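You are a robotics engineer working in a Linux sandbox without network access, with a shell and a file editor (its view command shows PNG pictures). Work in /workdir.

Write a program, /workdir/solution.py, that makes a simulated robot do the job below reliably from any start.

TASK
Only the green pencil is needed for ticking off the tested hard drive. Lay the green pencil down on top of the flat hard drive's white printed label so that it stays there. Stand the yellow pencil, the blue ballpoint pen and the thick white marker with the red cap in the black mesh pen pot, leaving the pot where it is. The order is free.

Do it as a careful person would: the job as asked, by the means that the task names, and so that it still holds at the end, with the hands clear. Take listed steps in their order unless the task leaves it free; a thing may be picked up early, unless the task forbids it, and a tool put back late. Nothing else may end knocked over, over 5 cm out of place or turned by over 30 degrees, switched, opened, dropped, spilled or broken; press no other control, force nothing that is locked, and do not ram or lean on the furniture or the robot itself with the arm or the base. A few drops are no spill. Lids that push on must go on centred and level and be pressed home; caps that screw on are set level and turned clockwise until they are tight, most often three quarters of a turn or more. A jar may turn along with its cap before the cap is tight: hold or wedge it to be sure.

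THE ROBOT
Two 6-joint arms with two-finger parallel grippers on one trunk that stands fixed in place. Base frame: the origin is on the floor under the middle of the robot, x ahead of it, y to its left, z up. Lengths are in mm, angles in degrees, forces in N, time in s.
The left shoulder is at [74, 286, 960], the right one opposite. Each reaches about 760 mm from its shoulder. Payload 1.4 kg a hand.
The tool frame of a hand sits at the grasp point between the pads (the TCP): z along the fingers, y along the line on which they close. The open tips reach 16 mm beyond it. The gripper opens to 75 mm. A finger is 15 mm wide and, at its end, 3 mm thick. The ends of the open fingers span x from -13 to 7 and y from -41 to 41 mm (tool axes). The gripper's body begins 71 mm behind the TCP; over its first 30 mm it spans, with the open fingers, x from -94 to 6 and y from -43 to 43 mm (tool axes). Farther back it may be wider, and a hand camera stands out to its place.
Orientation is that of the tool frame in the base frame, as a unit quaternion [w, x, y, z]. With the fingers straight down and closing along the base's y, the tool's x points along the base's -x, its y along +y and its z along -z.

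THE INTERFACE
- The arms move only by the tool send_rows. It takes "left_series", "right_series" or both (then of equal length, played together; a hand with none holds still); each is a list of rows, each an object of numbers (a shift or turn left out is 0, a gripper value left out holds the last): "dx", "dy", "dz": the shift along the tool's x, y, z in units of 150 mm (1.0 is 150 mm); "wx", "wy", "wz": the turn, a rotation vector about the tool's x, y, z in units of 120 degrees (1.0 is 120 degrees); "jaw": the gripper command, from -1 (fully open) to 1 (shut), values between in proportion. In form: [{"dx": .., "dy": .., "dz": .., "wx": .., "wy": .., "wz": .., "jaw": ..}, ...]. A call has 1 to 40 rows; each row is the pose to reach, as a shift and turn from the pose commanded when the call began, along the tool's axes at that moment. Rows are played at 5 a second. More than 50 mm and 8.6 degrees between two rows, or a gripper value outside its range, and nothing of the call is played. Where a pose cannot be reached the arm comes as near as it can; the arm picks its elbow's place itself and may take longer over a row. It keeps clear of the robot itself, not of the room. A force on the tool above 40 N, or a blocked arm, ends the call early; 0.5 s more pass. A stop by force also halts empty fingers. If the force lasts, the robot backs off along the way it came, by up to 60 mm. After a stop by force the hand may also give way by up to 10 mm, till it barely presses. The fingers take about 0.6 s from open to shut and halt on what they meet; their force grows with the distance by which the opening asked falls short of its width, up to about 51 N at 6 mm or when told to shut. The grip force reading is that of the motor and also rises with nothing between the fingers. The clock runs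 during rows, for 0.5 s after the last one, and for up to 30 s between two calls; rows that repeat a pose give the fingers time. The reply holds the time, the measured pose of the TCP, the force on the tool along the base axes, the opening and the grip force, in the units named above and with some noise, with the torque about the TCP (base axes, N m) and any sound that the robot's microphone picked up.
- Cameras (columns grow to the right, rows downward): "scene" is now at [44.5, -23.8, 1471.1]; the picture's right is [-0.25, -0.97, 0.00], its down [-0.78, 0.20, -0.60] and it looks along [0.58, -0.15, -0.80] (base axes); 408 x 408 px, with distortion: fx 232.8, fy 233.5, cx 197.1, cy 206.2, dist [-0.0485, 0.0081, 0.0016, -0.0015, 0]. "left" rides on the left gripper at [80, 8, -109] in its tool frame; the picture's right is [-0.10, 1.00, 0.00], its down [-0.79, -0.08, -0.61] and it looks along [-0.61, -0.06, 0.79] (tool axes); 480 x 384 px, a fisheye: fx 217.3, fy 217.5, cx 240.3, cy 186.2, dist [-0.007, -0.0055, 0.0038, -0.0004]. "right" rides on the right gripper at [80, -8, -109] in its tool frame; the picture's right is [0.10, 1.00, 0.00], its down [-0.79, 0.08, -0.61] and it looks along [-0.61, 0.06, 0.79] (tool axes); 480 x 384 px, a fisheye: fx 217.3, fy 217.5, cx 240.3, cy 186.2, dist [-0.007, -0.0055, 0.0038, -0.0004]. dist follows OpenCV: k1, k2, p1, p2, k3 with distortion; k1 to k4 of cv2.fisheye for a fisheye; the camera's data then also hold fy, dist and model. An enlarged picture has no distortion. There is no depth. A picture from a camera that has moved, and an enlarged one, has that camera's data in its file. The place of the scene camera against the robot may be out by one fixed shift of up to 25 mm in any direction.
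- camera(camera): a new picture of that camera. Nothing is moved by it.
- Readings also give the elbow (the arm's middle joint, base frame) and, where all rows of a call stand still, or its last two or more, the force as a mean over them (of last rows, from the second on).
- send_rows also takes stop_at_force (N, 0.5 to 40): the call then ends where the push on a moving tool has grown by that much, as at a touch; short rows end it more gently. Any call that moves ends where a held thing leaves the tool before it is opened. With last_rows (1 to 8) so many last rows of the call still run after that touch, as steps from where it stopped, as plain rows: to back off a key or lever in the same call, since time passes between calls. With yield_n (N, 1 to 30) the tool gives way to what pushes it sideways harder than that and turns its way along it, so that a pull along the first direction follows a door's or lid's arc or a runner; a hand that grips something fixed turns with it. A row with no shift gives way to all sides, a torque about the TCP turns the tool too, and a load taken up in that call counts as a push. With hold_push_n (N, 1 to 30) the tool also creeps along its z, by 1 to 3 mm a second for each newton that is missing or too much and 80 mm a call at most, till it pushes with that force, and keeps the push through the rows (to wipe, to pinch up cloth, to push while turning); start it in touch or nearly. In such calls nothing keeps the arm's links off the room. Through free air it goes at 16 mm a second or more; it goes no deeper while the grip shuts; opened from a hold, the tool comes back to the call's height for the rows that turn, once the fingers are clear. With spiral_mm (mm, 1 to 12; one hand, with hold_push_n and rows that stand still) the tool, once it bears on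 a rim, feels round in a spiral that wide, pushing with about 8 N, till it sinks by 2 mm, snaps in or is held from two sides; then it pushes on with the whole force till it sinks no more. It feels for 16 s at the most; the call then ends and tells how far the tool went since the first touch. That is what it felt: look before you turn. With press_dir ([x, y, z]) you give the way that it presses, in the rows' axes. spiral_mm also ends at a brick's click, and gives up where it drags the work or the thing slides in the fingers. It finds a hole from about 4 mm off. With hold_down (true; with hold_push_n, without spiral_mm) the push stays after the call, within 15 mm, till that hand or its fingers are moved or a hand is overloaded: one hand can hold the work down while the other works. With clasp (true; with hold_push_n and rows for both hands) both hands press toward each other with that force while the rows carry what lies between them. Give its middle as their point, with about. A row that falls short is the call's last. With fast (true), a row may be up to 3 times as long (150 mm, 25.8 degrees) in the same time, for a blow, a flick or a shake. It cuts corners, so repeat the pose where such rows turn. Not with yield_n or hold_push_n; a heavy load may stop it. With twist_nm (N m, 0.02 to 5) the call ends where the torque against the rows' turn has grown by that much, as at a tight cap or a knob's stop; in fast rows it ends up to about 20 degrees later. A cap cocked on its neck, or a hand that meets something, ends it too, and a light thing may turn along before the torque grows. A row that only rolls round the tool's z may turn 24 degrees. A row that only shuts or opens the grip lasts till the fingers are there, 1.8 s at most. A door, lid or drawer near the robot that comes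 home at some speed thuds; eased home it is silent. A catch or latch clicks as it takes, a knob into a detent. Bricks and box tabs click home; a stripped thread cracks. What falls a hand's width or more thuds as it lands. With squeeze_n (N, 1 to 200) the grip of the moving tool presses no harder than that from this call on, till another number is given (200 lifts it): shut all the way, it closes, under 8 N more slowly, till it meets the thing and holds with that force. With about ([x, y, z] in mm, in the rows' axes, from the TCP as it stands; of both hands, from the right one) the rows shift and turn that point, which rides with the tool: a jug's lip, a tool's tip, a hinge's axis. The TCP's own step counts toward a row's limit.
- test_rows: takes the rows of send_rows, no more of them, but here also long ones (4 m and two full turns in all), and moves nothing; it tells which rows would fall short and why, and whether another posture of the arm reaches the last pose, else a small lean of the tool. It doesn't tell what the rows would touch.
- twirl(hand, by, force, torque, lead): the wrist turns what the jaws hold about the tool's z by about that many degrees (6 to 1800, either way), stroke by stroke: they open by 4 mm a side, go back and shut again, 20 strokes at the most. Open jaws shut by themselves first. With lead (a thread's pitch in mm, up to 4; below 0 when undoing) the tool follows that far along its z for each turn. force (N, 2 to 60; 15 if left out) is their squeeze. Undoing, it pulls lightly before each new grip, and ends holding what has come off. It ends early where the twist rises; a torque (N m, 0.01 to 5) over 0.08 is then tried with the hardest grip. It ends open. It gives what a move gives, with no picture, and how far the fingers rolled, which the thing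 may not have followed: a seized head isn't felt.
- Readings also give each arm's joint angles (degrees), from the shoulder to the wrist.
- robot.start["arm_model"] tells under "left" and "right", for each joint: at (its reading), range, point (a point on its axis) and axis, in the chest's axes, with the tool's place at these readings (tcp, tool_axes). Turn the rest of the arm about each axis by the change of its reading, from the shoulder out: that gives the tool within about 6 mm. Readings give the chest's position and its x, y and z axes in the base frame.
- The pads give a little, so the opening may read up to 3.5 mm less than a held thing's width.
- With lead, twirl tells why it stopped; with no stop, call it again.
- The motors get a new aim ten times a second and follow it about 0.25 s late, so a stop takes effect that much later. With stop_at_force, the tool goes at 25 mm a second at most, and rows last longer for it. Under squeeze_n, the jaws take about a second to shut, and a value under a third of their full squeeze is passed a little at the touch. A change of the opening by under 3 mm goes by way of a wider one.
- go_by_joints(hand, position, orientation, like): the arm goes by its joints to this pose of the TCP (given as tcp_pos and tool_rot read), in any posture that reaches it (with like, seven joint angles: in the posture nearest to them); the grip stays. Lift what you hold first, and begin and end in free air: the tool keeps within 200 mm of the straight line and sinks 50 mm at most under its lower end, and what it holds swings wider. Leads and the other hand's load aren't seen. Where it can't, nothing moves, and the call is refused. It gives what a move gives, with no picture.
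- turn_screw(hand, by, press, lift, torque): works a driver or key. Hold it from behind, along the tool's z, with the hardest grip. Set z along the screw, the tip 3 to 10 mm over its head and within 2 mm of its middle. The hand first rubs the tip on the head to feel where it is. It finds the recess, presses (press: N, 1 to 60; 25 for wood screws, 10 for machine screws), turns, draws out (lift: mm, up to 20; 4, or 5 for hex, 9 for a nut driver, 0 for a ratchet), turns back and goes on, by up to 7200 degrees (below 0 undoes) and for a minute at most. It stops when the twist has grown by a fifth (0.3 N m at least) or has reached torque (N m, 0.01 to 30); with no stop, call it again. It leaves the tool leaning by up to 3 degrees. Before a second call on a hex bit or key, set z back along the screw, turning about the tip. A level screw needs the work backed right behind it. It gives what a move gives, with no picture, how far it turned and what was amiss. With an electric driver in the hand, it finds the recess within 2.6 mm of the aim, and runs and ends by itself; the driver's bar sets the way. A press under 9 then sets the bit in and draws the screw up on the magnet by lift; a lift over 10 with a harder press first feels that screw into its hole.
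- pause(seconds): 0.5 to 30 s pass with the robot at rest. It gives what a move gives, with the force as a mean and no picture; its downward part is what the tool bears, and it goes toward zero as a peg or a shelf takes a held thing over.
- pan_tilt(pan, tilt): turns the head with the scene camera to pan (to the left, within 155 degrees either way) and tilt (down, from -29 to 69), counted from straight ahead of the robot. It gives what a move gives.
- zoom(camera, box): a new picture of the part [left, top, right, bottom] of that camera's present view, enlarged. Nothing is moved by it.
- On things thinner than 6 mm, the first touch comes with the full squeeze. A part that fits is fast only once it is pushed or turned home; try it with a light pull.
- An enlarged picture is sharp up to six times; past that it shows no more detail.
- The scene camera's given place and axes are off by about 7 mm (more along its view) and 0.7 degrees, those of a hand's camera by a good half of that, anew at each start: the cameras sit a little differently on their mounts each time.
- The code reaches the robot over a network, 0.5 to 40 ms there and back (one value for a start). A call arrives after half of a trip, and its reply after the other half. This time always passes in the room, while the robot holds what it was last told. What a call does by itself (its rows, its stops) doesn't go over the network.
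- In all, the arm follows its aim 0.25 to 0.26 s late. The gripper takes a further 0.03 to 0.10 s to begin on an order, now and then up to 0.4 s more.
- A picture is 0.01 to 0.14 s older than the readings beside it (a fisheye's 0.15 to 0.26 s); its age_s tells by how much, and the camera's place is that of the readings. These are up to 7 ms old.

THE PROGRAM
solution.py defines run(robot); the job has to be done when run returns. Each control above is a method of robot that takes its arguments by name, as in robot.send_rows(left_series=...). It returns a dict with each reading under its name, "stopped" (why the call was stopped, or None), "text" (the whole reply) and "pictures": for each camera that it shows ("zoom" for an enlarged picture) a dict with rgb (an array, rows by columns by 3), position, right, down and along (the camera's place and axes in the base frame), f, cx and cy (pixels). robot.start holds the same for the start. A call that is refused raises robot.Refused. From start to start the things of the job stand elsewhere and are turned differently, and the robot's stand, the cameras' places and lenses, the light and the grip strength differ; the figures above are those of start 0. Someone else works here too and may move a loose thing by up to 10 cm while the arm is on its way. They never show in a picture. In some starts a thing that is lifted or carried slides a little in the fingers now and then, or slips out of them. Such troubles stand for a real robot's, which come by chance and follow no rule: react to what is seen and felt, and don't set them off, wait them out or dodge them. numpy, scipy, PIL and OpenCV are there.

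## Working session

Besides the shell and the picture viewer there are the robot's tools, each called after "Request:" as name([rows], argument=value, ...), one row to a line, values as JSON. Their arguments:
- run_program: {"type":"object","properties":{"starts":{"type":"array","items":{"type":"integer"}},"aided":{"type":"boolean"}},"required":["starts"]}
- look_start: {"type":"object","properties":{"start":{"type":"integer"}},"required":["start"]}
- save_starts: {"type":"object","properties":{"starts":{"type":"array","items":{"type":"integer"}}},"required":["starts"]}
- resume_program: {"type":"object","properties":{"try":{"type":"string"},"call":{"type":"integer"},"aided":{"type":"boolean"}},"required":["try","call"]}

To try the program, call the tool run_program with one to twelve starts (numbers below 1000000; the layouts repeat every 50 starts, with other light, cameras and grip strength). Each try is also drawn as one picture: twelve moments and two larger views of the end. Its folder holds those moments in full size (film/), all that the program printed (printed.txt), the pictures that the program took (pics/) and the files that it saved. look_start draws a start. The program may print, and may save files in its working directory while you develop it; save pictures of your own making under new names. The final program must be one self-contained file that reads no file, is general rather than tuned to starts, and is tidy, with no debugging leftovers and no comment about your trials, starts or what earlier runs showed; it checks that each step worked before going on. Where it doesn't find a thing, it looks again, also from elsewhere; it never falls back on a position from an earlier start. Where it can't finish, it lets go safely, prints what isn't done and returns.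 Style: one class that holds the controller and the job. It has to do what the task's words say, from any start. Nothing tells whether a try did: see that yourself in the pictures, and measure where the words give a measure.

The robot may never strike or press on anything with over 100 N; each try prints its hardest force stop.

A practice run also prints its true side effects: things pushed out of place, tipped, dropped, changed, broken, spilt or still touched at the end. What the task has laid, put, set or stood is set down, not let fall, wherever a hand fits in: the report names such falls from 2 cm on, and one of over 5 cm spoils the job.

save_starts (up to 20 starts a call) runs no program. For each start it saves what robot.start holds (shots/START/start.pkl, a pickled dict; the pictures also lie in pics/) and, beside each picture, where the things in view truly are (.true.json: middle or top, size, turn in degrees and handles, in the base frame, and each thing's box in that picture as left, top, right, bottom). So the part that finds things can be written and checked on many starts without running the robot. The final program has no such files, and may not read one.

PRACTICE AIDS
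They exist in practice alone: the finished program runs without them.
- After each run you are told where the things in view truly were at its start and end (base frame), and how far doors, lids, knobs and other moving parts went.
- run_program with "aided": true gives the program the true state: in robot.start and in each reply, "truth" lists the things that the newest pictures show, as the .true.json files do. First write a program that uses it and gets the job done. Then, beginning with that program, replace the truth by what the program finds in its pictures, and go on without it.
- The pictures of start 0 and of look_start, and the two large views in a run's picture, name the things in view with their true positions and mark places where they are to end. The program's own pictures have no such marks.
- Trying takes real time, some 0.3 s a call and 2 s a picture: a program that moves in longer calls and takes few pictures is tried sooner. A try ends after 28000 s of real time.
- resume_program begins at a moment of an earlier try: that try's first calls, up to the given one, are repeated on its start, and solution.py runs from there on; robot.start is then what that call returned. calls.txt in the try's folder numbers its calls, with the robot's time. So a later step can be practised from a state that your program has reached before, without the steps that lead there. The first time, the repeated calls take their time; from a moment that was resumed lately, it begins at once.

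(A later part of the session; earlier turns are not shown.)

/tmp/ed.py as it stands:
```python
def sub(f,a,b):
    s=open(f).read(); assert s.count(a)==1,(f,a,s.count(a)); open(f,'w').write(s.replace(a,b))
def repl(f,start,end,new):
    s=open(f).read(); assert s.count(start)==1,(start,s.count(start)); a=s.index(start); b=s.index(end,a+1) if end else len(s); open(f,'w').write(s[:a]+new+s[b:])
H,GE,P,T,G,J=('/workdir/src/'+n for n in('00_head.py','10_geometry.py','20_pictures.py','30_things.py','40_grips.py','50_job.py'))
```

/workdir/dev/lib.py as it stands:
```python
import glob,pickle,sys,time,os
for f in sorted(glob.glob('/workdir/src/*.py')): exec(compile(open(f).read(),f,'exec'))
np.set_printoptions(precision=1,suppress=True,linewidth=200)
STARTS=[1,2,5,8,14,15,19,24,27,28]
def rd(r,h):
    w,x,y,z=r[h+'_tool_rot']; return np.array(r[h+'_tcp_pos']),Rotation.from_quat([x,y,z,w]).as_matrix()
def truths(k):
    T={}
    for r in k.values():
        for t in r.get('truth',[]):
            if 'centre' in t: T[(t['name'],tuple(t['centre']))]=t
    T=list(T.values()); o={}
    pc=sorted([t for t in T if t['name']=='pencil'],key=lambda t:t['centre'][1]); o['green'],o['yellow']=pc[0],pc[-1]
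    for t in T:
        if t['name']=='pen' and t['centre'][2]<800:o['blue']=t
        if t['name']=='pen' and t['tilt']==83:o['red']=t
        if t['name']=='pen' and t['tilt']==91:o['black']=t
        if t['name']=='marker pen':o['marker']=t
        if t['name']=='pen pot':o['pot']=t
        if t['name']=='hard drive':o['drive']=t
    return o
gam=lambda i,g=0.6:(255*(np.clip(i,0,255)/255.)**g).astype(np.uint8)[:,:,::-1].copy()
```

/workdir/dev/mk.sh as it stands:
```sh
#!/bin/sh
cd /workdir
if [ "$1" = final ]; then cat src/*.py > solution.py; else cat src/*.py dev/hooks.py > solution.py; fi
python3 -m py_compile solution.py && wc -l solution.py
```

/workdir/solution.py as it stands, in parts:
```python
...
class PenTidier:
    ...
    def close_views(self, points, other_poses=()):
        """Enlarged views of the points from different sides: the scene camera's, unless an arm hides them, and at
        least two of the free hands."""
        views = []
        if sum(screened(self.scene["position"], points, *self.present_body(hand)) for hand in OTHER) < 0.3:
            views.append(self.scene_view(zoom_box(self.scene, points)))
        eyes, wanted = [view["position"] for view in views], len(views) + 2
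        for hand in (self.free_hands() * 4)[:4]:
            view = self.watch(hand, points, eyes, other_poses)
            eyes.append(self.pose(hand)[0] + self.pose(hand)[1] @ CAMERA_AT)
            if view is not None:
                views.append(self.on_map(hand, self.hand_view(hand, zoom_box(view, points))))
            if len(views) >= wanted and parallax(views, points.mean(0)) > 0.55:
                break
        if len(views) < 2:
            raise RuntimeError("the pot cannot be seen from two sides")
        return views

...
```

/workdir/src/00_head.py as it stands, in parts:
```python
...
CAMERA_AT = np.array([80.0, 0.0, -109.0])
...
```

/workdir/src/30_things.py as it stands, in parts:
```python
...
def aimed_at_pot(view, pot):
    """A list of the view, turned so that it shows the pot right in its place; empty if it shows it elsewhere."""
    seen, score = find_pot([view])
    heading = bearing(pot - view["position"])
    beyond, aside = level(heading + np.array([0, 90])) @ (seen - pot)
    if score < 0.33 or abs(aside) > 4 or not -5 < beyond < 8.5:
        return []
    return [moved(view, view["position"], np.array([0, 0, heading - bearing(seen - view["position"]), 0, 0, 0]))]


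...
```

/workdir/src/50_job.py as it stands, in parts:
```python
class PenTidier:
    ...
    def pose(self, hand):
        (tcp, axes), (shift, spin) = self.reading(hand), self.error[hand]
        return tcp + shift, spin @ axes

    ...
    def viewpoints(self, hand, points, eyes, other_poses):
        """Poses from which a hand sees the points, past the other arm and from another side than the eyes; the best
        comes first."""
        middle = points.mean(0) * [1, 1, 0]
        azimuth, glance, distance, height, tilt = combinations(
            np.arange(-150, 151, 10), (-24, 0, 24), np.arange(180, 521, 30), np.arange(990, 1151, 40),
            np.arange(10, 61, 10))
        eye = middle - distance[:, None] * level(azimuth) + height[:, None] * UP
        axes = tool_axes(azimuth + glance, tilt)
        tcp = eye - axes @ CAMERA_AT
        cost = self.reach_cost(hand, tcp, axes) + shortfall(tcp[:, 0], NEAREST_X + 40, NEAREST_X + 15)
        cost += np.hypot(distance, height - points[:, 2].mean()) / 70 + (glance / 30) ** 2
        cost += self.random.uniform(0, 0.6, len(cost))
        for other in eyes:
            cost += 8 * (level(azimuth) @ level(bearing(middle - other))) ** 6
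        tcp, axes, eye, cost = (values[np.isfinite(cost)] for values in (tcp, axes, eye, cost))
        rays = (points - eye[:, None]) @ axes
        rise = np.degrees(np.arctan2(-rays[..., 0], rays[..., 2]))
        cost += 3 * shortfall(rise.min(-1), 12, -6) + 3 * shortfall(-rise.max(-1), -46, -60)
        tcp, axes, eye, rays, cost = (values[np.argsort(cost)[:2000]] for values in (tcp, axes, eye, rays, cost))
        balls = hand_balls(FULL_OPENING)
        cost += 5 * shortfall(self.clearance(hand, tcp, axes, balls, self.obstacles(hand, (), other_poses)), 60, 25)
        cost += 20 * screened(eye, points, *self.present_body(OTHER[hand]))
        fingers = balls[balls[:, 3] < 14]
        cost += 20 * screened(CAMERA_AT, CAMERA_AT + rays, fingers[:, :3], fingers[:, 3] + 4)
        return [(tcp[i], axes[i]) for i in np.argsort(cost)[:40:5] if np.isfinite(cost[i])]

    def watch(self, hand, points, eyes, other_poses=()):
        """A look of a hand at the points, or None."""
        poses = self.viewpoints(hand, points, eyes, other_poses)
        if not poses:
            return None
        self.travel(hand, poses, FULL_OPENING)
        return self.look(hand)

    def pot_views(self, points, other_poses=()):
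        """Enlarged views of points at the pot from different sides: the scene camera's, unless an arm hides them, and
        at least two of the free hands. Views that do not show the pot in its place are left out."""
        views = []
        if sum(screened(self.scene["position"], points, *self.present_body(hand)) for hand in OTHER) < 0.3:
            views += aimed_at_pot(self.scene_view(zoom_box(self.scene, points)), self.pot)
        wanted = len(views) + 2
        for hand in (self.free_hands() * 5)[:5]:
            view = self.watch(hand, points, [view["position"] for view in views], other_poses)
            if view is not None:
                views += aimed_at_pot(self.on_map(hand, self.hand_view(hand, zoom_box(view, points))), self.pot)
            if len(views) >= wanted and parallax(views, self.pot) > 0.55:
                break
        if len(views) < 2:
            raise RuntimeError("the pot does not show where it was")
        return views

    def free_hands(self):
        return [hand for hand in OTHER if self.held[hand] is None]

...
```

```bash
cd /workdir && python - <<'EOF'
exec(open('/tmp/ed.py').read())
sub(J,'''        wanted = len(views) + 2
        for hand in (self.free_hands() * 5)[:5]:
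            view = self.watch(hand, points, [view["position"] for view in views], other_poses)
''','''        eyes, wanted = [view["position"] for view in views], len(views) + 2
        for hand in (self.free_hands() * 5)[:5]:
            view = self.watch(hand, points, eyes, other_poses)
            eyes.append(self.pose(hand)[0] + self.pose(hand)[1] @ CAMERA_AT)
''')
sub(T,"not -5 < beyond < 8.5","not -5 < beyond < 7.5")
sub(J,"np.argsort(cost)[:2000]","np.argsort(cost)[:1400]")
EOF
dev/mk.sh && (timeout 560 python dev/t_plan.py $(seq 0 14) > /tmp/a.txt 2>&1 & timeout 560 python dev/t_plan.py $(seq 15 29) > /tmp/b.txt 2>&1; wait); cat /tmp/a.txt /tmp/b.txt | cut -c1-250
```

```text
1600 solution.py
0 b: r+1 a-10 p0.4 i4.9 gap3 az44 s10 l10 | m: l-1 a-10 p0.3 >> l+1 a0 p0.1 i0.7 gap11 az-16 s9 l1 | y: r+1 a-10 p0.5 i1.5 gap11 az8 s7 l6 | g: r+1 a10 p0.2 l0.5 17
1 b: r-1 a-30 p1.4 >> l+1 a10 p0.2 i0.4 gap9 az-82 s10 l14 | m: l+1 a0 p0.0 >> l+1 a0 p0.0 i0.2 gap11 az26 s9 l1 | y: l-1 a10 p0.2 i1.1 gap11 az-41 s8 l6 | g: r+1 a-20 p0.6 l0.0 22
2 b: l+1 a-30 p2.3 >> l+1 a10 p0.2 i4.9 gap4 az-11 s10 l10 | m: l-1 a0 p0.0 >> l+1 a0 p0.0 i0.0 gap12 az-40 s9 l1 | y: l-1 a10 p0.2 i1.2 gap8 az-46 s7 l6 | g: r-1 a-45 p3.3 l0.5 18
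3 b: r+1 a0 p0.2 i5.0 gap3 az79 s9 l14 | m: l-1 a0 p0.0 i0.0 gap12 az-46 s9 l1 | y: l+1 a0 p0.0 i1.0 gap12 az8 s7 l6 | g: r-1 a-20 p0.6 l0.0 14
4 b: r+1 a-10 p1.1 i0.0 gap13 az60 s9 l14 | m: l+1 a0 p0.0 i0.0 gap13 az-64 s9 l1 | y: l+1 a0 p0.0 >> l+1 a0 p0.0 i0.0 gap13 az-76 s8 l6 | g: r-1 a0 p0.1 l0.3 15
5 b: r-1 a20 p0.9 >> r+1 a10 p0.2 i2.2 gap6 az62 s9 l14 | m: l+1 a0 p0.2 i0.0 gap11 az-52 s9 l1 | y: l-1 a0 p0.0 >> l+1 a0 p0.0 i0.4 gap12 az-22 s7 l6 | g: r-1 a-45 p3.3 l3.9 20
6 b: r+1 a-10 p0.4 >> r+1 a10 p0.2 i0.0 gap13 az92 s9 l14 | m: l+1 a0 p0.0 i0.0 gap12 az-76 s9 l1 | y: r+1 a-10 p0.6 i0.1 gap14 az61 s8 l6 | g: r+1 a-20 p0.6 l0.2 19
7 b: r-1 a0 p0.0 >> l+1 a20 p0.7 i2.6 gap7 az-62 s8 l14 | m: l-1 a10 p0.2 i0.3 gap11 az-34 s9 l1 | y: l-1 a0 p0.0 >> r+1 a0 p0.0 i0.1 gap12 az62 s8 l6 | g: r+1 a0 p0.0 l0.0 22
8 b: l+1 a0 p0.2 i3.4 gap5 az-82 s10 l14 | m: l+1 a0 p1.6 i0.4 gap14 az32 s9 l1 | y: l+1 a10 p0.2 i0.2 gap11 az-77 s7 l6 | g: r-1 a-20 p0.6 l0.1 12
9 b: r+1 a0 p0.0 i0.0 gap17 az56 s8 l14 | m: l-1 a0 p0.0 i0.0 gap12 az-76 s9 l1 | y: l+1 a0 p0.0 i0.3 gap12 az26 s8 l6 | g: r-1 a10 p0.2 l0.5 11
10 b: r-1 a0 p0.0 >> r+1 a0 p0.0 i0.0 gap10 az75 s9 l14 | m: l+1 a0 p0.2 i0.0 gap10 az-76 s9 l1 | y: l-1 a-20 p0.6 >> l+1 a0 p0.0 i0.0 gap13 az-58 s8 l6 | g: r-1 a-30 p1.4 l0.4 19
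11 b: l+1 a-10 p0.3 >> l+1 a-10 p0.2 i4.3 gap4 az-40 s9 l10 | m: l+1 a0 p0.0 i0.0 gap11 az-52 s9 l1 | y: l-1 a0 p0.0 >> l+1 a0 p0.0 i0.4 gap12 az2 s7 l6 | g: r-1 a-30 p1.4 l0.8 18
12 b: r+1 a0 p0.0 >> l+1 a20 p1.0 i0.7 gap8 az-84 s9 l14 | m: l+1 a0 p0.0 i0.3 gap11 az26 s9 l1 | y: r+1 a20 p0.6 i0.1 gap13 az58 s7 l6 | g: r+1 a-30 p1.4 l0.2 18
13 b: l-1 a-10 p0.2 >> l+1 a10 p0.2 i0.0 gap15 az-70 s8 l14 | m: l+1 a0 p0.0 >> r+1 a10 p0.2 i0.3 gap10 az62 s9 l1 | y: l+1 a10 p0.2 i0.0 gap22 az-70 s8 l6 | g: r+1 a-30 p1.4 l1.1 25
14 b: l+1 a-30 p2.6 >> l-1 a0 p0.0 i4.7 gap3 az-77 s9 l12 | m: l+1 a0 p0.0 >> l+1 a0 p0.0 i0.3 gap13 az38 s9 l1 | y: l+1 a0 p0.0 i0.0 gap15 az-70 s8 l6 | g: r+1 a-30 p1.4 l0.5 22
15 b: r-1 a-20 p0.6 >> l+1 a20 p0.9 i0.0 gap11 az-65 s9 l14 | m: l+1 a0 p0.0 >> l+1 a0 p0.0 i0.3 gap13 az44 s9 l1 | y: l+1 a0 p0.0 i0.0 gap14 az-64 s8 l6 | g: r+1 a-10 p0.2 l0.0 20
16 b: r+1 a-10 p0.4 >> r+1 a0 p0.0 i0.0 gap17 az85 s8 l14 | m: l+1 a10 p0.2 i0.2 gap12 az-58 s9 l1 | y: l+1 a10 p0.2 i0.1 gap12 az-76 s8 l6 | g: r+1 a-10 p0.2 l0.0 15
17 b: r+1 a29 p2.2 i0.0 gap10 az85 s9 l14 | m: l+1 a0 p0.0 i0.0 gap14 az-76 s9 l1 | y: l+1 a0 p0.3 i0.0 gap12 az-46 s8 l6 | g: r+1 a-38 p2.3 l0.0 9
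18 b: l-1 a-30 p1.4 >> l+1 a10 p0.4 i0.4 gap9 az-76 s9 l14 | m: l-1 a0 p0.0 >> l+1 a0 p0.0 i0.3 gap12 az32 s9 l1 | y: l-1 a10 p0.8 i0.9 gap10 az-35 s8 l6 | g: r-1 a10 p0.2 l0.0 22
19 b: r+1 a20 p1.0 i0.7 gap9 az76 s9 l14 | m: l-1 a10 p0.2 i0.2 gap12 az-34 s9 l1 | y: l+1 a0 p0.0 i0.2 gap13 az-10 s7 l6 | g: r+1 a0 p0.0 l0.0 10
20 b: r+1 a-20 p0.6 >> r+1 a0 p0.0 i1.7 gap7 az79 s9 l14 | m: l+1 a0 p0.1 >> l+1 a0 p0.0 i0.0 gap11 az-52 s10 l1 | y: r-1 a10 p0.2 i1.5 gap10 az45 s8 l6 | g: r-1 a-20 p0.6 l0.0 21
21 b: r+1 a0 p0.0 i0.0 gap12 az81 s8 l14 | m: l+1 a0 p0.0 i0.0 gap12 az-52 s9 l1 | y: l+1 a0 p0.0 i0.0 gap13 az-64 s8 l6 | g: r+1 a0 p0.0 l0.0 12
22 b: l-1 a-20 p1.1 >> l+1 a0 p0.0 i0.0 gap16 az-63 s8 l14 | m: l-1 a0 p0.0 i2.9 gap4 az26 s9 l1 | y: l-1 a0 p0.0 >> l+1 a0 p0.0 i0.0 gap21 az-88 s8 l6 | g: r+1 a10 p0.2 l0.1 23
23 b: l+1 a-38 p3.5 >> l+1 a0 p0.0 i4.1 gap7 az-81 s10 l14 | m: l+1 a0 p0.0 >> l-1 a0 p0.0 i0.3 gap14 az38 s10 l1 | y: l+1 a0 p0.5 i0.2 gap12 az-46 s6 l6 | g: r-1 a-20 p0.6 l0.1 22
24 b: r-1 a-20 p0.6 >> r+1 a10 p0.4 i5.8 gap4 az13 s10 l10 | m: l-1 a-10 p0.3 >> l+1 a0 p0.0 i0.4 gap12 az32 s9 l1 | y: r+1 a-10 p0.2 i1.1 gap10 az-16 s7 l6 | g: r-1 a0 p0.0 l0.0 22
25 b: r+1 a-20 p0.6 >> r+1 a-10 p0.2 i0.7 gap12 az96 s8 l14 | m: l+1 a0 p0.0 i0.7 gap8 az-70 s9 l1 | y: r-1 a10 p1.1 i0.0 gap10 az92 s8 l6 | g: r+1 a0 p0.0 l0.1 16
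26 b: r+1 a-20 p0.9 >> r+1 a-10 p0.4 i1.1 gap10 az66 s8 l14 | m: l+1 a0 p0.0 >> l+1 a0 p0.0 i0.0 gap13 az-82 s9 l1 | y: r-1 a20 p0.7 i0.0 gap14 az87 s8 l6 | g: r-1 a-10 p0.2 l0.0 22
27 b: r+1 a-38 p2.3 >> l-1 a0 p2.0 i4.9 gap6 az-41 s9 l12 | m: l-1 a10 p0.2 i0.7 gap12 az50 s9 l1 | y: l+1 a10 p0.2 i0.0 gap19 az-52 s8 l6 | g: r+1 a10 p0.2 l0.4 16
28 b: r-1 a-30 p1.4 >> l+1 a0 p0.0 i0.0 gap13 az-70 s9 l14 | m: l+1 a-20 p0.6 >> l-1 a10 p0.2 i0.4 gap12 az44 s9 l1 | y: r-1 a-10 p0.5 >> l-1 a0 p1.2 i0.0 gap16 az-70 s8 l6 | g: r+1 a-38 p2.3 l0.0 25
29 b: r+1 a0 p0.0 >> r+1 a10 p0.2 i0.3 gap9 az86 s9 l14 | m: l-1 a10 p0.2 i0.3 gap12 az-40 s9 l1 | y: l+1 a0 p0.0 i0.5 gap11 az32 s7 l6 | g: r-1 a0 p0.0 l0.1 18
```

Request:
run_program(starts=[10,15,16,17,19,20,22,25,26,27,28,29], aided=false)

```text
start 10: the program ran to its end; ended at 560 s after 377 calls; force stops 0; side effects: none; picture: runs/015_start10/film.png
truly, at the start (base frame, mm): pencil middle [480.0, -126.0, 764.0], turned 79.0 degrees; hard drive middle [616.0, -177.0, 764.0], turned -59.0 degrees; pencil middle [582.0, 78.0, 764.0], turned -13.0 degrees; pot of pens top [605.0, -20.0, 764.0], turned 114.0 degrees; pen middle [430.0, -32.0, 765.0], turned 80.0 degrees; marker pen middle [479.0, 313.0, 769.0], turned 165.0 degrees; pen middle [621.0, 4.0, 835.0], turned -126.0 degrees; pen middle [588.0, -42.0, 835.0], turned 50.0 degrees; pen pot middle [605.0, -20.0, 809.0], turned 114.0 degrees; laptop fan wheel middle [499.0, -654.0, 785.0], turned to 0.0 degrees (shut 0.0, open 360.0); memory module middle [696.0, 212.0, 765.0], turned -90.0 degrees; antistatic tray middle [715.0, 210.0, 767.0], turned -90.0 degrees; memory module middle [734.0, 206.0, 765.0], turned -90.0 degrees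; green circuit board middle [716.0, 348.0, 765.0], turned -71.0 degrees
truly, at the end (base frame, mm): pencil middle [616.0, -183.0, 772.0], turned -43.0 degrees; hard drive middle [616.0, -178.0, 764.0], turned -59.0 degrees; pencil middle [626.0, -43.0, 849.0], turned 126.0 degrees; pot of pens top [605.0, -20.0, 764.0], turned 114.0 degrees; pen middle [627.0, -13.0, 832.0], turned -169.0 degrees; marker pen middle [588.0, -12.0, 831.0], turned -88.0 degrees; battery lock slider middle [459.0, -631.0, 791.0], slid to 0.0 (shut 0.0, open 3.0); solder reel middle [638.0, -568.0, 793.0], turned -90.0 degrees; laptop fan wheel middle [499.0, -654.0, 785.0], turned to 0.0 degrees (shut 0.0, open 360.0); caddy screw middle [592.0, -632.0, 790.0], turned to 0.0 degrees (shut 0.0, open 720.0)
truly, parts that move: laptop fan wheel turns from 0 (shut) to 360 (open) degrees: 0 at the start, 0 to 0 on the way, 0 at the end; battery lock slider slides from 0 (shut) to 3 (open) mm: 0 at the start, 0 to 0 on the way, 0 at the end; caddy screw turns from 0 (shut) to 720 (open) degrees: 0 at the start, 0 to 0 on the way, 0 at the end; first contact spring slides from 0 (shut) to 2 (open) mm: -0 at the start, -0 to -0 on the way, -0 at the end; second contact spring slides from 0 (shut) to 2 (open) mm: -0 at the start, -0 to -0 on the way, -0 at the end; memory test key slides from 0 (shut) to 2 (open) mm: -0 at the start, -0 to -0 on the way, -0 at the end; brass wool slides from 0 (shut) to 11 (open) mm: -0 at the start, -0 to -0 on the way, -0 at the end; space key slides from 0 (shut) to 3 (open) mm: -0 at the start, -0 to -0 on the way, -0 at the end
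[377] Done.

start 15: the program ran to its end; ended at 571 s after 397 calls; force stops 0; side effects: none; picture: runs/015_start15/film.png
truly, at the start (base frame, mm): pencil middle [431.0, -169.0, 764.0], turned -118.0 degrees; hard drive middle [555.0, -272.0, 764.0], turned -27.0 degrees; pencil middle [450.0, 77.0, 764.0], turned 68.0 degrees; pot of pens top [594.0, 181.0, 764.0], turned -149.0 degrees; pen middle [564.0, -42.0, 765.0], turned 14.0 degrees; marker pen middle [493.0, 290.0, 769.0], turned -167.0 degrees; pen middle [568.0, 194.0, 835.0], turned -29.0 degrees; pen pot middle [594.0, 181.0, 809.0], turned -149.0 degrees; pen middle [618.0, 166.0, 835.0], turned 147.0 degrees; laptop fan wheel middle [499.0, -704.0, 785.0], turned to 0.0 degrees (shut 0.0, open 360.0); memory module middle [696.0, 162.0, 765.0], turned -90.0 degrees; solder reel middle [638.0, -618.0, 793.0], turned -90.0 degrees; antistatic tray middle [715.0, 160.0, 767.0], turned -90.0 degrees
truly, at the end (base frame, mm): pencil middle [561.0, -272.0, 772.0], turned 153.0 degrees; hard drive middle [555.0, -272.0, 764.0], turned -27.0 degrees; pencil middle [599.0, 201.0, 837.0], turned -55.0 degrees; pot of pens top [594.0, 181.0, 764.0], turned -149.0 degrees; pen middle [592.0, 185.0, 823.0], turned -63.0 degrees; marker pen middle [589.0, 160.0, 831.0], turned 87.0 degrees; pen middle [569.0, 194.0, 834.0], turned -30.0 degrees
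truly, parts that move: laptop fan wheel turns from 0 (shut) to 360 (open) degrees: 0 at the start, 0 to 0 on the way, 0 at the end; first contact spring slides from 0 (shut) to 2 (open) mm: -0 at the start, -0 to -0 on the way, -0 at the end; second contact spring slides from 0 (shut) to 2 (open) mm: -0 at the start, -0 to -0 on the way, -0 at the end; memory test key slides from 0 (shut) to 2 (open) mm: -0 at the start, -0 to -0 on the way, -0 at the end; brass wool slides from 0 (shut) to 11 (open) mm: -0 at the start, -0 to -0 on the way, -0 at the end; first control key slides from 0 (shut) to 3 (open) mm: -0 at the start, -0 to -0 on the way, -0 at the end; battery lock slider slides from 0 (shut) to 3 (open) mm: 0 at the start, 0 to 0 on the way, 0 at the end
[397] Done.

start 16: the program ran to its end; ended at 497 s after 332 calls; force stops 0; side effects: none; picture: runs/015_start16/film.png
truly, at the start (base frame, mm): pencil middle [396.0, -130.0, 764.0], turned 130.0 degrees; hard drive middle [544.0, -200.0, 764.0], turned -178.0 degrees; pencil middle [410.0, 94.0, 764.0], turned 58.0 degrees; pot of pens top [525.0, 192.0, 764.0], turned 89.0 degrees; pen middle [547.0, -79.0, 765.0], turned -101.0 degrees; marker pen middle [472.0, 323.0, 769.0], turned -108.0 degrees; pen middle [500.0, 179.0, 835.0], turned 25.0 degrees; pen middle [549.0, 207.0, 835.0], turned -151.0 degrees; pen pot middle [525.0, 192.0, 809.0], turned 89.0 degrees; memory module middle [646.0, 212.0, 765.0], turned -90.0 degrees; rechargeable cell middle [666.0, -86.0, 767.0], turned -82.0 degrees; antistatic tray middle [665.0, 210.0, 767.0], turned -90.0 degrees; rechargeable cell middle [678.0, -119.0, 767.0], turned -113.0 degrees; memory module middle [684.0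, 206.0, 765.0], turned -90.0 degrees; green circuit board middle [666.0, 348.0, 765.0], turned -71.0 degrees; cleaning swab middle [635.0, 462.0, 763.0], turned -87.0 degrees
truly, at the end (base frame, mm): pencil middle [538.0, -202.0, 772.0], turned -170.0 degrees; hard drive middle [544.0, -200.0, 764.0], turned -178.0 degrees; pencil middle [551.0, 174.0, 850.0], turned 138.0 degrees; pot of pens top [525.0, 192.0, 764.0], turned 89.0 degrees; pen middle [521.0, 169.0, 833.0], turned 75.0 degrees; marker pen middle [519.0, 205.0, 831.0], turned -77.0 degrees; pen middle [550.0, 207.0, 834.0], turned -151.0 degrees; pen middle [500.0, 179.0, 835.0], turned 25.0 degrees; solder reel middle [588.0, -568.0, 793.0], turned -90.0 degrees; caddy screw middle [542.0, -632.0, 790.0], turned to 0.0 degrees (shut 0.0, open 720.0); cleaning swab middle [635.0, 462.0, 763.0], turned -87.0 degrees; flux remover beaker middle [735.0, 452.0, 823.0], turned -90.0 degrees; laptop fan wheel middle [449.0, -654.0, 785.0], turned to 0.0 degrees (shut 0.0, open 360.0); dust brush middle [624.0, -392.0, 765.0], turned 90.0 degrees; caddy screw middle [605.0, -639.0, 790.0], turned to 0.0 degrees (shut 0.0, open 720.0); pen pot middle [525.0, 192.0, 809.0], turned 89.0 degrees
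truly, parts that move: battery lock slider slides from 0 (shut) to 3 (open) mm: 0 at the start, 0 to 0 on the way, 0 at the end; laptop fan wheel turns from 0 (shut) to 360 (open) degrees: 0 at the start, 0 to 0 on the way, 0 at the end; first control key slides from 0 (shut) to 3 (open) mm: -0 at the start, -0 to -0 on the way, -0 at the end; caddy screw turns from 0 (shut) to 720 (open) degrees: 0 at the start, 0 to 0 on the way, 0 at the end; memory test key slides from 0 (shut) to 2 (open) mm: -0 at the start, -0 to -0 on the way, -0 at the end; second contact spring slides from 0 (shut) to 2 (open) mm: -0 at the start, -0 to -0 on the way, -0 at the end; brass wool slides from 0 (shut) to 11 (open) mm: -0 at the start, -0 to -0 on the way, -0 at the end; caddy screw turns from 0 (shut) to 720 (open) degrees: 0 at the start, 0 to 0 on the way, 0 at the end
[332] Done.

start 17: the program ran to its end; ended at 520 s after 336 calls; force stops 0; side effects: none; picture: runs/015_start17/film.png
truly, at the start (base frame, mm): pencil middle [498.0, -254.0, 764.0], turned -152.0 degrees; hard drive middle [612.0, -74.0, 764.0], turned 158.0 degrees; pencil middle [469.0, 113.0, 764.0], turned 91.0 degrees; pot of pens top [549.0, 102.0, 764.0], turned -97.0 degrees; pen middle [502.0, -27.0, 765.0], turned 85.0 degrees; marker pen middle [497.0, 284.0, 769.0], turned -74.0 degrees; pen middle [523.0, 89.0, 835.0], turned 23.0 degrees; pen middle [575.0, 112.0, 835.0], turned -161.0 degrees; pen pot middle [549.0, 102.0, 809.0], turned -97.0 degrees; laptop fan wheel middle [499.0, -654.0, 785.0], turned to 0.0 degrees (shut 0.0, open 360.0); memory module middle [696.0, 212.0, 765.0], turned -90.0 degrees; antistatic tray middle [715.0, 210.0, 767.0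], turned -90.0 degrees; memory module middle [734.0, 206.0, 765.0], turned -90.0 degrees; solder reel middle [638.0, -568.0, 793.0], turned -90.0 degrees
truly, at the end (base frame, mm): pencil middle [610.0, -71.0, 772.0], turned -173.0 degrees; hard drive middle [612.0, -73.0, 764.0], turned 157.0 degrees; pencil middle [575.0, 82.0, 849.0], turned 135.0 degrees; pot of pens top [550.0, 102.0, 764.0], turned -97.0 degrees; pen middle [551.0, 97.0, 822.0], turned 86.0 degrees; marker pen middle [539.0, 116.0, 831.0], turned -41.0 degrees; battery lock slider middle [459.0, -631.0, 791.0], slid to 0.0 (shut 0.0, open 3.0); laptop fan wheel middle [499.0, -654.0, 785.0], turned to 0.0 degrees (shut 0.0, open 360.0)
truly, parts that move: laptop fan wheel turns from 0 (shut) to 360 (open) degrees: 0 at the start, 0 to 0 on the way, 0 at the end; battery lock slider slides from 0 (shut) to 3 (open) mm: 0 at the start, 0 to 0 on the way, 0 at the end; memory test key slides from 0 (shut) to 2 (open) mm: -0 at the start, -0 to -0 on the way, -0 at the end; brass wool slides from 0 (shut) to 11 (open) mm: -0 at the start, -0 to -0 on the way, -0 at the end; second contact spring slides from 0 (shut) to 2 (open) mm: -0 at the start, -0 to -0 on the way, -0 at the end; first contact spring slides from 0 (shut) to 2 (open) mm: -0 at the start, -0 to -0 on the way, -0 at the end; first control key slides from 0 (shut) to 3 (open) mm: -0 at the start, -0 to -0 on the way, -0 at the end; first shift key slides from 0 (shut) to 3 (open) mm: -0 at the start, -0 to -0 on the way, -0 at the end
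[111] Trying again: stopped in row 14 (left hand): the held thing left the tool; the commanded pose is now the measured one
[336] Done.

start 19: the program ran to its end; ended at 428 s after 274 calls; force stops 0; side effects: none; picture: runs/015_start19/film.png
truly, at the start (base frame, mm): pencil middle [405.0, -237.0, 764.0], turned 131.0 degrees; hard drive middle [440.0, -75.0, 764.0], turned 11.0 degrees; pencil middle [365.0, 159.0, 764.0], turned -98.0 degrees; pen middle [547.0, 20.0, 765.0], turned 91.0 degrees; marker pen middle [463.0, 372.0, 769.0], turned 104.0 degrees; pen middle [528.0, 153.0, 835.0], turned 52.0 degrees; pen middle [559.0, 200.0, 835.0], turned -124.0 degrees; pen pot middle [544.0, 176.0, 809.0], turned 116.0 degrees; memory module middle [646.0, 262.0, 765.0], turned -90.0 degrees; antistatic tray middle [665.0, 260.0, 767.0], turned -90.0 degrees; memory module middle [684.0, 256.0, 765.0], turned -90.0 degrees; green circuit board middle [666.0, 398.0, 765.0], turned -71.0 degrees
truly, at the end (base frame, mm): pencil middle [443.0, -74.0, 772.0], turned -168.0 degrees; hard drive middle [440.0, -74.0, 764.0], turned 11.0 degrees; pencil middle [570.0, 194.0, 849.0], turned -86.0 degrees; pot of pens top [544.0, 176.0, 764.0], turned 116.0 degrees; pen middle [552.0, 155.0, 832.0], turned 103.0 degrees; marker pen middle [530.0, 186.0, 831.0], turned -27.0 degrees; battery lock slider middle [409.0, -581.0, 791.0], slid to 0.0 (shut 0.0, open 3.0); solder reel middle [588.0, -518.0, 793.0], turned -90.0 degrees; caddy screw middle [542.0, -582.0, 790.0], turned to 0.0 degrees (shut 0.0, open 720.0); laptop fan wheel middle [449.0, -604.0, 785.0], turned to 0.0 degrees (shut 0.0, open 360.0); caddy screw middle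 [605.0, -589.0, 790.0], turned to 0.0 degrees (shut 0.0, open 720.0); pen middle [558.0, 201.0, 834.0], turned -118.0 degrees; alt key middle [668.0, -469.0, 776.0], slid to -0.0 (shut 0.0, open 3.0); menu key middle [671.0, -446.0, 776.0], slid to -0.0 (shut 0.0, open 3.0); drive caddy middle [566.0, -644.0, 785.0], turned -96.0 degrees; first control key middle [674.0, -422.0, 776.0], slid to -0.0 (shut 0.0, open 3.0)
truly, parts that move: battery lock slider slides from 0 (shut) to 3 (open) mm: 0 at the start, 0 to 0 on the way, 0 at the end; laptop fan wheel turns from 0 (shut) to 360 (open) degrees: 0 at the start, 0 to 0 on the way, 0 at the end; alt key slides from 0 (shut) to 3 (open) mm: -0 at the start, -0 to -0 on the way, -0 at the end; menu key slides from 0 (shut) to 3 (open) mm: -0 at the start, -0 to -0 on the way, -0 at the end; first control key slides from 0 (shut) to 3 (open) mm: -0 at the start, -0 to -0 on the way, -0 at the end; space key slides from 0 (shut) to 3 (open) mm: -0 at the start, -0 to -0 on the way, -0 at the end; caddy screw turns from 0 (shut) to 720 (open) degrees: 0 at the start, 0 to 0 on the way, 0 at the end; caddy screw turns from 0 (shut) to 720 (open) degrees: 0 at the start, 0 to 0 on the way, 0 at the end
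[274] Done.

start 20: the program ran to its end; ended at 593 s after 395 calls; force stops 0; side effects: none; picture: runs/015_start20/film.png
truly, at the start (base frame, mm): pencil middle [562.0, -158.0, 764.0], turned 5.0 degrees; hard drive middle [580.0, -248.0, 764.0], turned -167.0 degrees; pencil middle [472.0, -29.0, 764.0], turned -84.0 degrees; pot of pens top [608.0, 45.0, 764.0], turned 128.0 degrees; pen middle [577.0, -71.0, 765.0], turned 172.0 degrees; marker pen middle [565.0, 237.0, 769.0], turned 128.0 degrees; pen middle [597.0, 19.0, 835.0], turned 64.0 degrees; pen middle [618.0, 72.0, 835.0], turned -112.0 degrees; pen pot middle [608.0, 45.0, 809.0], turned 128.0 degrees; dust brush middle [674.0, -392.0, 765.0], turned 90.0 degrees
truly, at the end (base frame, mm): pencil middle [575.0, -245.0, 772.0], turned 14.0 degrees; hard drive middle [580.0, -248.0, 764.0], turned -167.0 degrees; pencil middle [639.0, 49.0, 849.0], turned -167.0 degrees; pot of pens top [608.0, 45.0, 764.0], turned 128.0 degrees; pen middle [619.0, 25.0, 833.0], turned 121.0 degrees; marker pen middle [589.0, 48.0, 831.0], turned 17.0 degrees; solder reel middle [638.0, -568.0, 793.0], turned -90.0 degrees; caddy screw middle [592.0, -632.0, 790.0], turned to 0.0 degrees (shut 0.0, open 720.0); laptop fan wheel middle [499.0, -654.0, 785.0], turned to 0.0 degrees (shut 0.0, open 360.0); dust brush middle [674.0, -392.0, 765.0], turned 90.0 degrees; caddy screw middle [655.0, -639.0, 790.0], turned to 0.0 degrees (shut 0.0, open 720.0); first control key middle [724.0, -472.0, 776.0], slid to -0.0 (shut 0.0, open 3.0); card reader middle [676.0, -590.0, 764.0], turned 77.0 degrees; space key middle [711.0, -584.0, 776.0], slid to -0.0 (shut 0.0, open 3.0)
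truly, parts that move: battery lock slider slides from 0 (shut) to 3 (open) mm: 0 at the start, 0 to 0 on the way, 0 at the end; laptop fan wheel turns from 0 (shut) to 360 (open) degrees: 0 at the start, 0 to 0 on the way, 0 at the end; space key slides from 0 (shut) to 3 (open) mm: -0 at the start, -0 to -0 on the way, -0 at the end; first control key slides from 0 (shut) to 3 (open) mm: -0 at the start, -0 to -0 on the way, -0 at the end; caddy screw turns from 0 (shut) to 720 (open) degrees: 0 at the start, 0 to 0 on the way, 0 at the end; caddy screw turns from 0 (shut) to 720 (open) degrees: 0 at the start, 0 to 0 on the way, 0 at the end; menu key slides from 0 (shut) to 3 (open) mm: -0 at the start, -0 to -0 on the way, -0 at the end; alt key slides from 0 (shut) to 3 (open) mm: -0 at the start, -0 to -0 on the way, -0 at the end
[395] Done.

start 22: the program ran to its end; ended at 579 s after 383 calls; force stops 0; side effects: none; picture: runs/015_start22/film.png
truly, at the start (base frame, mm): pencil middle [474.0, -198.0, 764.0], turned -102.0 degrees; hard drive middle [580.0, -204.0, 764.0], turned 69.0 degrees; pencil middle [520.0, 123.0, 764.0], turned -15.0 degrees; pot of pens top [611.0, -25.0, 764.0], turned 52.0 degrees; pen middle [593.0, 67.0, 765.0], turned -7.0 degrees; marker pen middle [465.0, 302.0, 769.0], turned 59.0 degrees; pen middle [583.0, -20.0, 835.0], turned -12.0 degrees; pen pot middle [611.0, -25.0, 809.0], turned 52.0 degrees; pen middle [640.0, -28.0, 835.0], turned 172.0 degrees
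truly, at the end (base frame, mm): pencil middle [587.0, -201.0, 772.0], turned 77.0 degrees; hard drive middle [580.0, -204.0, 764.0], turned 69.0 degrees; pencil middle [628.0, 1.0, 849.0], turned -119.0 degrees; pot of pens top [611.0, -25.0, 764.0], turned 52.0 degrees; pen middle [606.0, -3.0, 832.0], turned -72.0 degrees; marker pen middle [605.0, -46.0, 831.0], turned 29.0 degrees; solder reel middle [638.0, -568.0, 793.0], turned -90.0 degrees; caddy screw middle [592.0, -632.0, 790.0], turned to 0.0 degrees (shut 0.0, open 720.0); laptop fan wheel middle [499.0, -654.0, 785.0], turned to 0.0 degrees (shut 0.0, open 360.0); dust brush middle [674.0, -392.0, 765.0], turned 90.0 degrees; caddy screw middle [655.0, -639.0, 790.0], turned to 0.0 degrees (shut 0.0, open 720.0); card reader middle [676.0, -590.0, 764.0], turned 77.0 degrees
truly, parts that move: laptop fan wheel turns from 0 (shut) to 360 (open) degrees: 0 at the start, 0 to 0 on the way, 0 at the end; first control key slides from 0 (shut) to 3 (open) mm: -0 at the start, -0 to -0 on the way, -0 at the end; caddy screw turns from 0 (shut) to 720 (open) degrees: 0 at the start, 0 to 0 on the way, 0 at the end; caddy screw turns from 0 (shut) to 720 (open) degrees: 0 at the start, 0 to 0 on the way, 0 at the end; menu key slides from 0 (shut) to 3 (open) mm: -0 at the start, -0 to -0 on the way, -0 at the end; alt key slides from 0 (shut) to 3 (open) mm: -0 at the start, -0 to -0 on the way, -0 at the end; first shift key slides from 0 (shut) to 3 (open) mm: -0 at the start, -0 to -0 on the way, -0 at the end; caddy screw turns from 0 (shut) to 720 (open) degrees: 0 at the start, 0 to 0 on the way, 0 at the end
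[383] Done.

start 25: the program ran to its end; ended at 492 s after 331 calls; force stops 0; side effects: none; picture: runs/015_start25/film.png
truly, at the start (base frame, mm): pencil middle [451.0, -283.0, 764.0], turned 122.0 degrees; hard drive middle [498.0, -156.0, 764.0], turned -177.0 degrees; pencil middle [412.0, 56.0, 764.0], turned -79.0 degrees; pot of pens top [531.0, 80.0, 764.0], turned -46.0 degrees; pen middle [583.0, -51.0, 765.0], turned -170.0 degrees; marker pen middle [433.0, 295.0, 769.0], turned 170.0 degrees; pen middle [540.0, 107.0, 835.0], turned -110.0 degrees; pen middle [524.0, 52.0, 835.0], turned 74.0 degrees; pen pot middle [531.0, 80.0, 809.0], turned -46.0 degrees; memory module middle [646.0, 162.0, 765.0], turned -90.0 degrees; antistatic tray middle [665.0, 160.0, 767.0], turned -90.0 degrees; rechargeable cell middle [666.0, -136.0, 767.0], turned -82.0 degrees; memory module middle [684.0, 156.0, 765.0], turned -90.0 degrees; rechargeable cell middle [678.0, -169.0, 767.0], turned -113.0 degrees; green circuit board middle [666.0, 298.0, 765.0], turned -71.0 degrees; cleaning swab middle [635.0, 412.0, 763.0], turned -87.0 degrees
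truly, at the end (base frame, mm): pencil middle [494.0, -157.0, 772.0], turned -176.0 degrees; hard drive middle [498.0, -156.0, 764.0], turned -177.0 degrees; pencil middle [553.0, 56.0, 849.0], turned 136.0 degrees; pot of pens top [531.0, 80.0, 764.0], turned -46.0 degrees; pen middle [552.0, 92.0, 833.0], turned -150.0 degrees; marker pen middle [513.0, 86.0, 831.0], turned -66.0 degrees; dust brush middle [624.0, -442.0, 765.0], turned 90.0 degrees; solder reel middle [588.0, -618.0, 793.0], turned -90.0 degrees; first control key middle [674.0, -522.0, 776.0], slid to -0.0 (shut 0.0, open 3.0); blue power board middle [680.0, -380.0, 779.0], turned -90.0 degrees; menu key middle [671.0, -546.0, 776.0], slid to -0.0 (shut 0.0, open 3.0); alt key middle [668.0, -569.0, 776.0], slid to -0.0 (shut 0.0, open 3.0); board holder middle [680.0, -380.0, 770.0], turned -90.0 degrees
truly, parts that move: first control key slides from 0 (shut) to 3 (open) mm: -0 at the start, -0 to -0 on the way, -0 at the end; menu key slides from 0 (shut) to 3 (open) mm: -0 at the start, -0 to -0 on the way, -0 at the end; battery lock slider slides from 0 (shut) to 3 (open) mm: 0 at the start, 0 to 0 on the way, 0 at the end; alt key slides from 0 (shut) to 3 (open) mm: -0 at the start, -0 to -0 on the way, -0 at the end; first shift key slides from 0 (shut) to 3 (open) mm: -0 at the start, -0 to -0 on the way, -0 at the end; backslash key slides from 0 (shut) to 3 (open) mm: -0 at the start, -0 to -0 on the way, -0 at the end; memory test key slides from 0 (shut) to 2 (open) mm: -0 at the start, -0 to -0 on the way, -0 at the end; second contact spring slides from 0 (shut) to 2 (open) mm: -0 at the start, -0 to -0 on the way, -0 at the end
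[331] Done.

start 26: the program ran to its end; ended at 581 s after 397 calls; force stops 0; side effects: none; picture: runs/015_start26/film.png
truly, at the start (base frame, mm): pencil middle [497.0, -325.0, 764.0], turned -4.0 degrees; hard drive middle [548.0, -237.0, 764.0], turned -164.0 degrees; pencil middle [434.0, 31.0, 764.0], turned -82.0 degrees; pot of pens top [525.0, 49.0, 764.0], turned -73.0 degrees; pen middle [566.0, -70.0, 765.0], turned 169.0 degrees; marker pen middle [536.0, 301.0, 769.0], turned -156.0 degrees; pen middle [506.0, 27.0, 835.0], turned 47.0 degrees; pen middle [545.0, 69.0, 835.0], turned -137.0 degrees; pen pot middle [525.0, 49.0, 809.0], turned -73.0 degrees; laptop fan wheel middle [499.0, -704.0, 785.0], turned to 0.0 degrees (shut 0.0, open 360.0)
truly, at the end (base frame, mm): pencil middle [608.0, -263.0, 772.0], turned 72.0 degrees; hard drive middle [611.0, -260.0, 764.0], turned -162.0 degrees; pencil middle [556.0, 46.0, 849.0], turned -5.0 degrees; pot of pens top [525.0, 49.0, 764.0], turned -73.0 degrees; pen middle [530.0, 27.0, 833.0], turned 98.0 degrees; marker pen middle [511.0, 61.0, 831.0], turned -99.0 degrees; dust brush middle [674.0, -442.0, 765.0], turned 90.0 degrees; solder reel middle [638.0, -618.0, 793.0], turned -90.0 degrees; caddy screw middle [592.0, -682.0, 790.0], turned to 0.0 degrees (shut 0.0, open 720.0)
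truly, parts that move: laptop fan wheel turns from 0 (shut) to 360 (open) degrees: 0 at the start, 0 to 0 on the way, 0 at the end; caddy screw turns from 0 (shut) to 720 (open) degrees: 0 at the start, 0 to 0 on the way, 0 at the end; memory test key slides from 0 (shut) to 2 (open) mm: -0 at the start, -0 to -0 on the way, -0 at the end; first control key slides from 0 (shut) to 3 (open) mm: -0 at the start, -0 to -0 on the way, -0 at the end; menu key slides from 0 (shut) to 3 (open) mm: -0 at the start, -0 to -0 on the way, -0 at the end; alt key slides from 0 (shut) to 3 (open) mm: -0 at the start, -0 to -0 on the way, -0 at the end; first shift key slides from 0 (shut) to 3 (open) mm: -0 at the start, -0 to -0 on the way, -0 at the end; backslash key slides from 0 (shut) to 3 (open) mm: -0 at the start, -0 to -0 on the way, -0 at the end
[350] Trying again: the label is not where it was
[397] Done.

start 27: the program ran to its end; ended at 557 s after 363 calls; force stops 0; side effects: none; picture: runs/015_start27/film.png
truly, at the start (base frame, mm): pencil middle [411.0, -122.0, 764.0], turned -83.0 degrees; hard drive middle [545.0, -89.0, 764.0], turned 53.0 degrees; pencil middle [455.0, 68.0, 764.0], turned 60.0 degrees; pot of pens top [524.0, 258.0, 764.0], turned -141.0 degrees; pen middle [617.0, 24.0, 765.0], turned -179.0 degrees; marker pen middle [502.0, 406.0, 769.0], turned 131.0 degrees; pen middle [497.0, 267.0, 835.0], turned -21.0 degrees; pen middle [550.0, 247.0, 835.0], turned 155.0 degrees; pen pot middle [524.0, 258.0, 809.0], turned -141.0 degrees; memory module middle [696.0, 262.0, 765.0], turned -90.0 degrees; antistatic tray middle [715.0, 260.0, 767.0], turned -90.0 degrees; rechargeable cell middle [716.0, -36.0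, 767.0], turned -82.0 degrees
truly, at the end (base frame, mm): pencil middle [544.0, -87.0, 772.0], turned 91.0 degrees; hard drive middle [545.0, -89.0, 764.0], turned 53.0 degrees; pencil middle [513.0, 285.0, 848.0], turned -66.0 degrees; pen middle [538.0, 277.0, 833.0], turned -122.0 degrees; marker pen middle [520.0, 237.0, 831.0], turned -44.0 degrees; pen middle [497.0, 265.0, 834.0], turned -11.0 degrees; pen middle [550.0, 247.0, 835.0], turned 155.0 degrees; battery lock slider middle [459.0, -581.0, 791.0], slid to 0.0 (shut 0.0, open 3.0); pen pot middle [524.0, 258.0, 809.0], turned -141.0 degrees; laptop fan wheel middle [499.0, -604.0, 785.0], turned to 0.0 degrees (shut 0.0, open 360.0); caddy screw middle [592.0, -582.0, 790.0], turned to 0.0 degrees (shut 0.0, open 720.0); solder reel middle [638.0, -518.0, 793.0], turned -90.0 degrees; cleaning swab middle [685.0, 512.0, 763.0], turned -87.0 degrees; drive caddy middle [617.0, -644.0, 785.0], turned -96.0 degrees
truly, parts that move: battery lock slider slides from 0 (shut) to 3 (open) mm: 0 at the start, 0 to 0 on the way, 0 at the end; laptop fan wheel turns from 0 (shut) to 360 (open) degrees: 0 at the start, 0 to 0 on the way, 0 at the end; caddy screw turns from 0 (shut) to 720 (open) degrees: 0 at the start, 0 to 0 on the way, 0 at the end; caddy screw turns from 0 (shut) to 720 (open) degrees: 0 at the start, 0 to 0 on the way, 0 at the end; caddy screw turns from 0 (shut) to 720 (open) degrees: 0 at the start, 0 to 0 on the way, 0 at the end; first contact spring slides from 0 (shut) to 2 (open) mm: -0 at the start, -0 to -0 on the way, -0 at the end; second contact spring slides from 0 (shut) to 2 (open) mm: -0 at the start, -0 to -0 on the way, -0 at the end; memory test key slides from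 0 (shut) to 2 (open) mm: -0 at the start, -0 to -0 on the way, -0 at the end
[363] Done.

start 28: the program ran to its end; ended at 634 s after 443 calls; force stops 0; side effects: none; picture: runs/015_start28/film.png
truly, at the start (base frame, mm): pencil middle [512.0, -344.0, 764.0], turned -176.0 degrees; hard drive middle [661.0, -240.0, 764.0], turned 31.0 degrees; pencil middle [511.0, 16.0, 764.0], turned 69.0 degrees; pot of pens top [620.0, 132.0, 764.0], turned 26.0 degrees; pen middle [634.0, -123.0, 765.0], turned 18.0 degrees; marker pen middle [623.0, 304.0, 769.0], turned 155.0 degrees; pen middle [597.0, 148.0, 835.0], turned -38.0 degrees; laptop fan wheel middle [549.0, -705.0, 785.0], turned to 0.0 degrees (shut 0.0, open 360.0); pen pot middle [620.0, 132.0, 809.0], turned 26.0 degrees; pen middle [645.0, 117.0, 835.0], turned 146.0 degrees; memory module middle [543.0, -840.0, 782.0], turned -96.0 degrees; solder reel middle [688.0, -618.0, 793.0], turned -90.0 degrees; memory module middle [553.0, -841.0, 786.0], turned -96.0 degrees; drive caddy middle [666.0, -744.0, 785.0], turned -96.0 degrees; laptop lid middle [584.0, -834.0, 764.0], turned to -0.0 degrees (shut 0.0, open 130.0)
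truly, at the end (base frame, mm): pencil middle [664.0, -236.0, 772.0], turned -148.0 degrees; hard drive middle [660.0, -240.0, 764.0], turned 31.0 degrees; pencil middle [645.0, 151.0, 850.0], turned 48.0 degrees; pot of pens top [620.0, 132.0, 764.0], turned 26.0 degrees; pen middle [642.0, 130.0, 831.0], turned 175.0 degrees; marker pen middle [617.0, 113.0, 831.0], turned 102.0 degrees
truly, parts that move: laptop fan wheel turns from 0 (shut) to 360 (open) degrees: 0 at the start, 0 to 0 on the way, 0 at the end; laptop lid turns from 0 (shut) to 130 (open) degrees: -0 at the start, -0 to -0 on the way, -0 at the end; brass wool slides from 0 (shut) to 11 (open) mm: -0 at the start, -0 to -0 on the way, -0 at the end; memory test key slides from 0 (shut) to 2 (open) mm: -0 at the start, -0 to -0 on the way, -0 at the end; first contact spring slides from 0 (shut) to 2 (open) mm: -0 at the start, -0 to -0 on the way, -0 at the end; second contact spring slides from 0 (shut) to 2 (open) mm: -0 at the start, -0 to -0 on the way, -0 at the end; first control key slides from 0 (shut) to 3 (open) mm: -0 at the start, -0 to -0 on the way, -0 at the end; menu key slides from 0 (shut) to 3 (open) mm: -0 at the start, -0 to -0 on the way, -0 at the end
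[272] Trying again: the right hand has lost the pen
[299] Trying again: the right hand has lost the pen
[443] Done.

start 29: the program ran to its end; ended at 525 s after 354 calls; force stops 0; side effects: none; picture: runs/015_start29/film.png
truly, at the start (base frame, mm): pencil middle [390.0, -355.0, 764.0], turned -77.0 degrees; hard drive middle [547.0, -265.0, 764.0], turned -119.0 degrees; pencil middle [412.0, 79.0, 764.0], turned 67.0 degrees; pot of pens top [543.0, 23.0, 764.0], turned -56.0 degrees; pen middle [515.0, -140.0, 765.0], turned -153.0 degrees; marker pen middle [541.0, 296.0, 769.0], turned -120.0 degrees; pen middle [531.0, -3.0, 835.0], turned 64.0 degrees; pen middle [556.0, 48.0, 835.0], turned -120.0 degrees; pen pot middle [543.0, 23.0, 809.0], turned -56.0 degrees; rechargeable cell middle [666.0, -136.0, 767.0], turned -82.0 degrees; rechargeable cell middle [678.0, -169.0, 767.0], turned -113.0 degrees; memory module middle [646.0, 162.0, 765.0], turned -90.0 degrees; antistatic tray middle [665.0, 160.0, 767.0], turned -90.0 degrees; iron cord middle [720.0, -255.0, 771.0]; memory module middle [684.0, 156.0, 765.0], turned -90.0 degrees; dust brush middle [624.0, -442.0, 765.0], turned 90.0 degrees
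truly, at the end (base frame, mm): pencil middle [540.0, -270.0, 772.0], turned 77.0 degrees; hard drive middle [547.0, -265.0, 764.0], turned -119.0 degrees; pencil middle [561.0, -3.0, 849.0], turned 115.0 degrees; pot of pens top [543.0, 23.0, 764.0], turned -56.0 degrees; pen middle [563.0, 37.0, 832.0], turned -142.0 degrees; marker pen middle [528.0, 25.0, 831.0], turned -43.0 degrees; dust brush middle [624.0, -442.0, 765.0], turned 90.0 degrees; solder reel middle [588.0, -618.0, 793.0], turned -90.0 degrees; blue power board middle [680.0, -380.0, 779.0], turned -90.0 degrees; menu key middle [671.0, -546.0, 776.0], slid to -0.0 (shut 0.0, open 3.0); alt key middle [668.0, -569.0, 776.0], slid to -0.0 (shut 0.0, open 3.0); board holder middle [680.0, -380.0, 770.0], turned -90.0 degrees; cleaning swab middle [635.0, 412.0, 763.0], turned -87.0 degrees; flux remover beaker middle [735.0, 402.0, 823.0], turned -90.0 degrees; laptop fan wheel middle [449.0, -704.0, 785.0], turned to 0.0 degrees (shut 0.0, open 360.0)
truly, parts that move: first control key slides from 0 (shut) to 3 (open) mm: -0 at the start, -0 to -0 on the way, -0 at the end; menu key slides from 0 (shut) to 3 (open) mm: -0 at the start, -0 to -0 on the way, -0 at the end; first shift key slides from 0 (shut) to 3 (open) mm: -0 at the start, -0 to -0 on the way, -0 at the end; alt key slides from 0 (shut) to 3 (open) mm: -0 at the start, -0 to -0 on the way, -0 at the end; battery lock slider slides from 0 (shut) to 3 (open) mm: 0 at the start, 0 to 0 on the way, 0 at the end; backslash key slides from 0 (shut) to 3 (open) mm: -0 at the start, -0 to -0 on the way, -0 at the end; memory test key slides from 0 (shut) to 2 (open) mm: -0 at the start, -0 to -0 on the way, -0 at the end; first contact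 spring slides from 0 (shut) to 2 (open) mm: -0 at the start, -0 to -0 on the way, -0 at the end
[354] Done.
```

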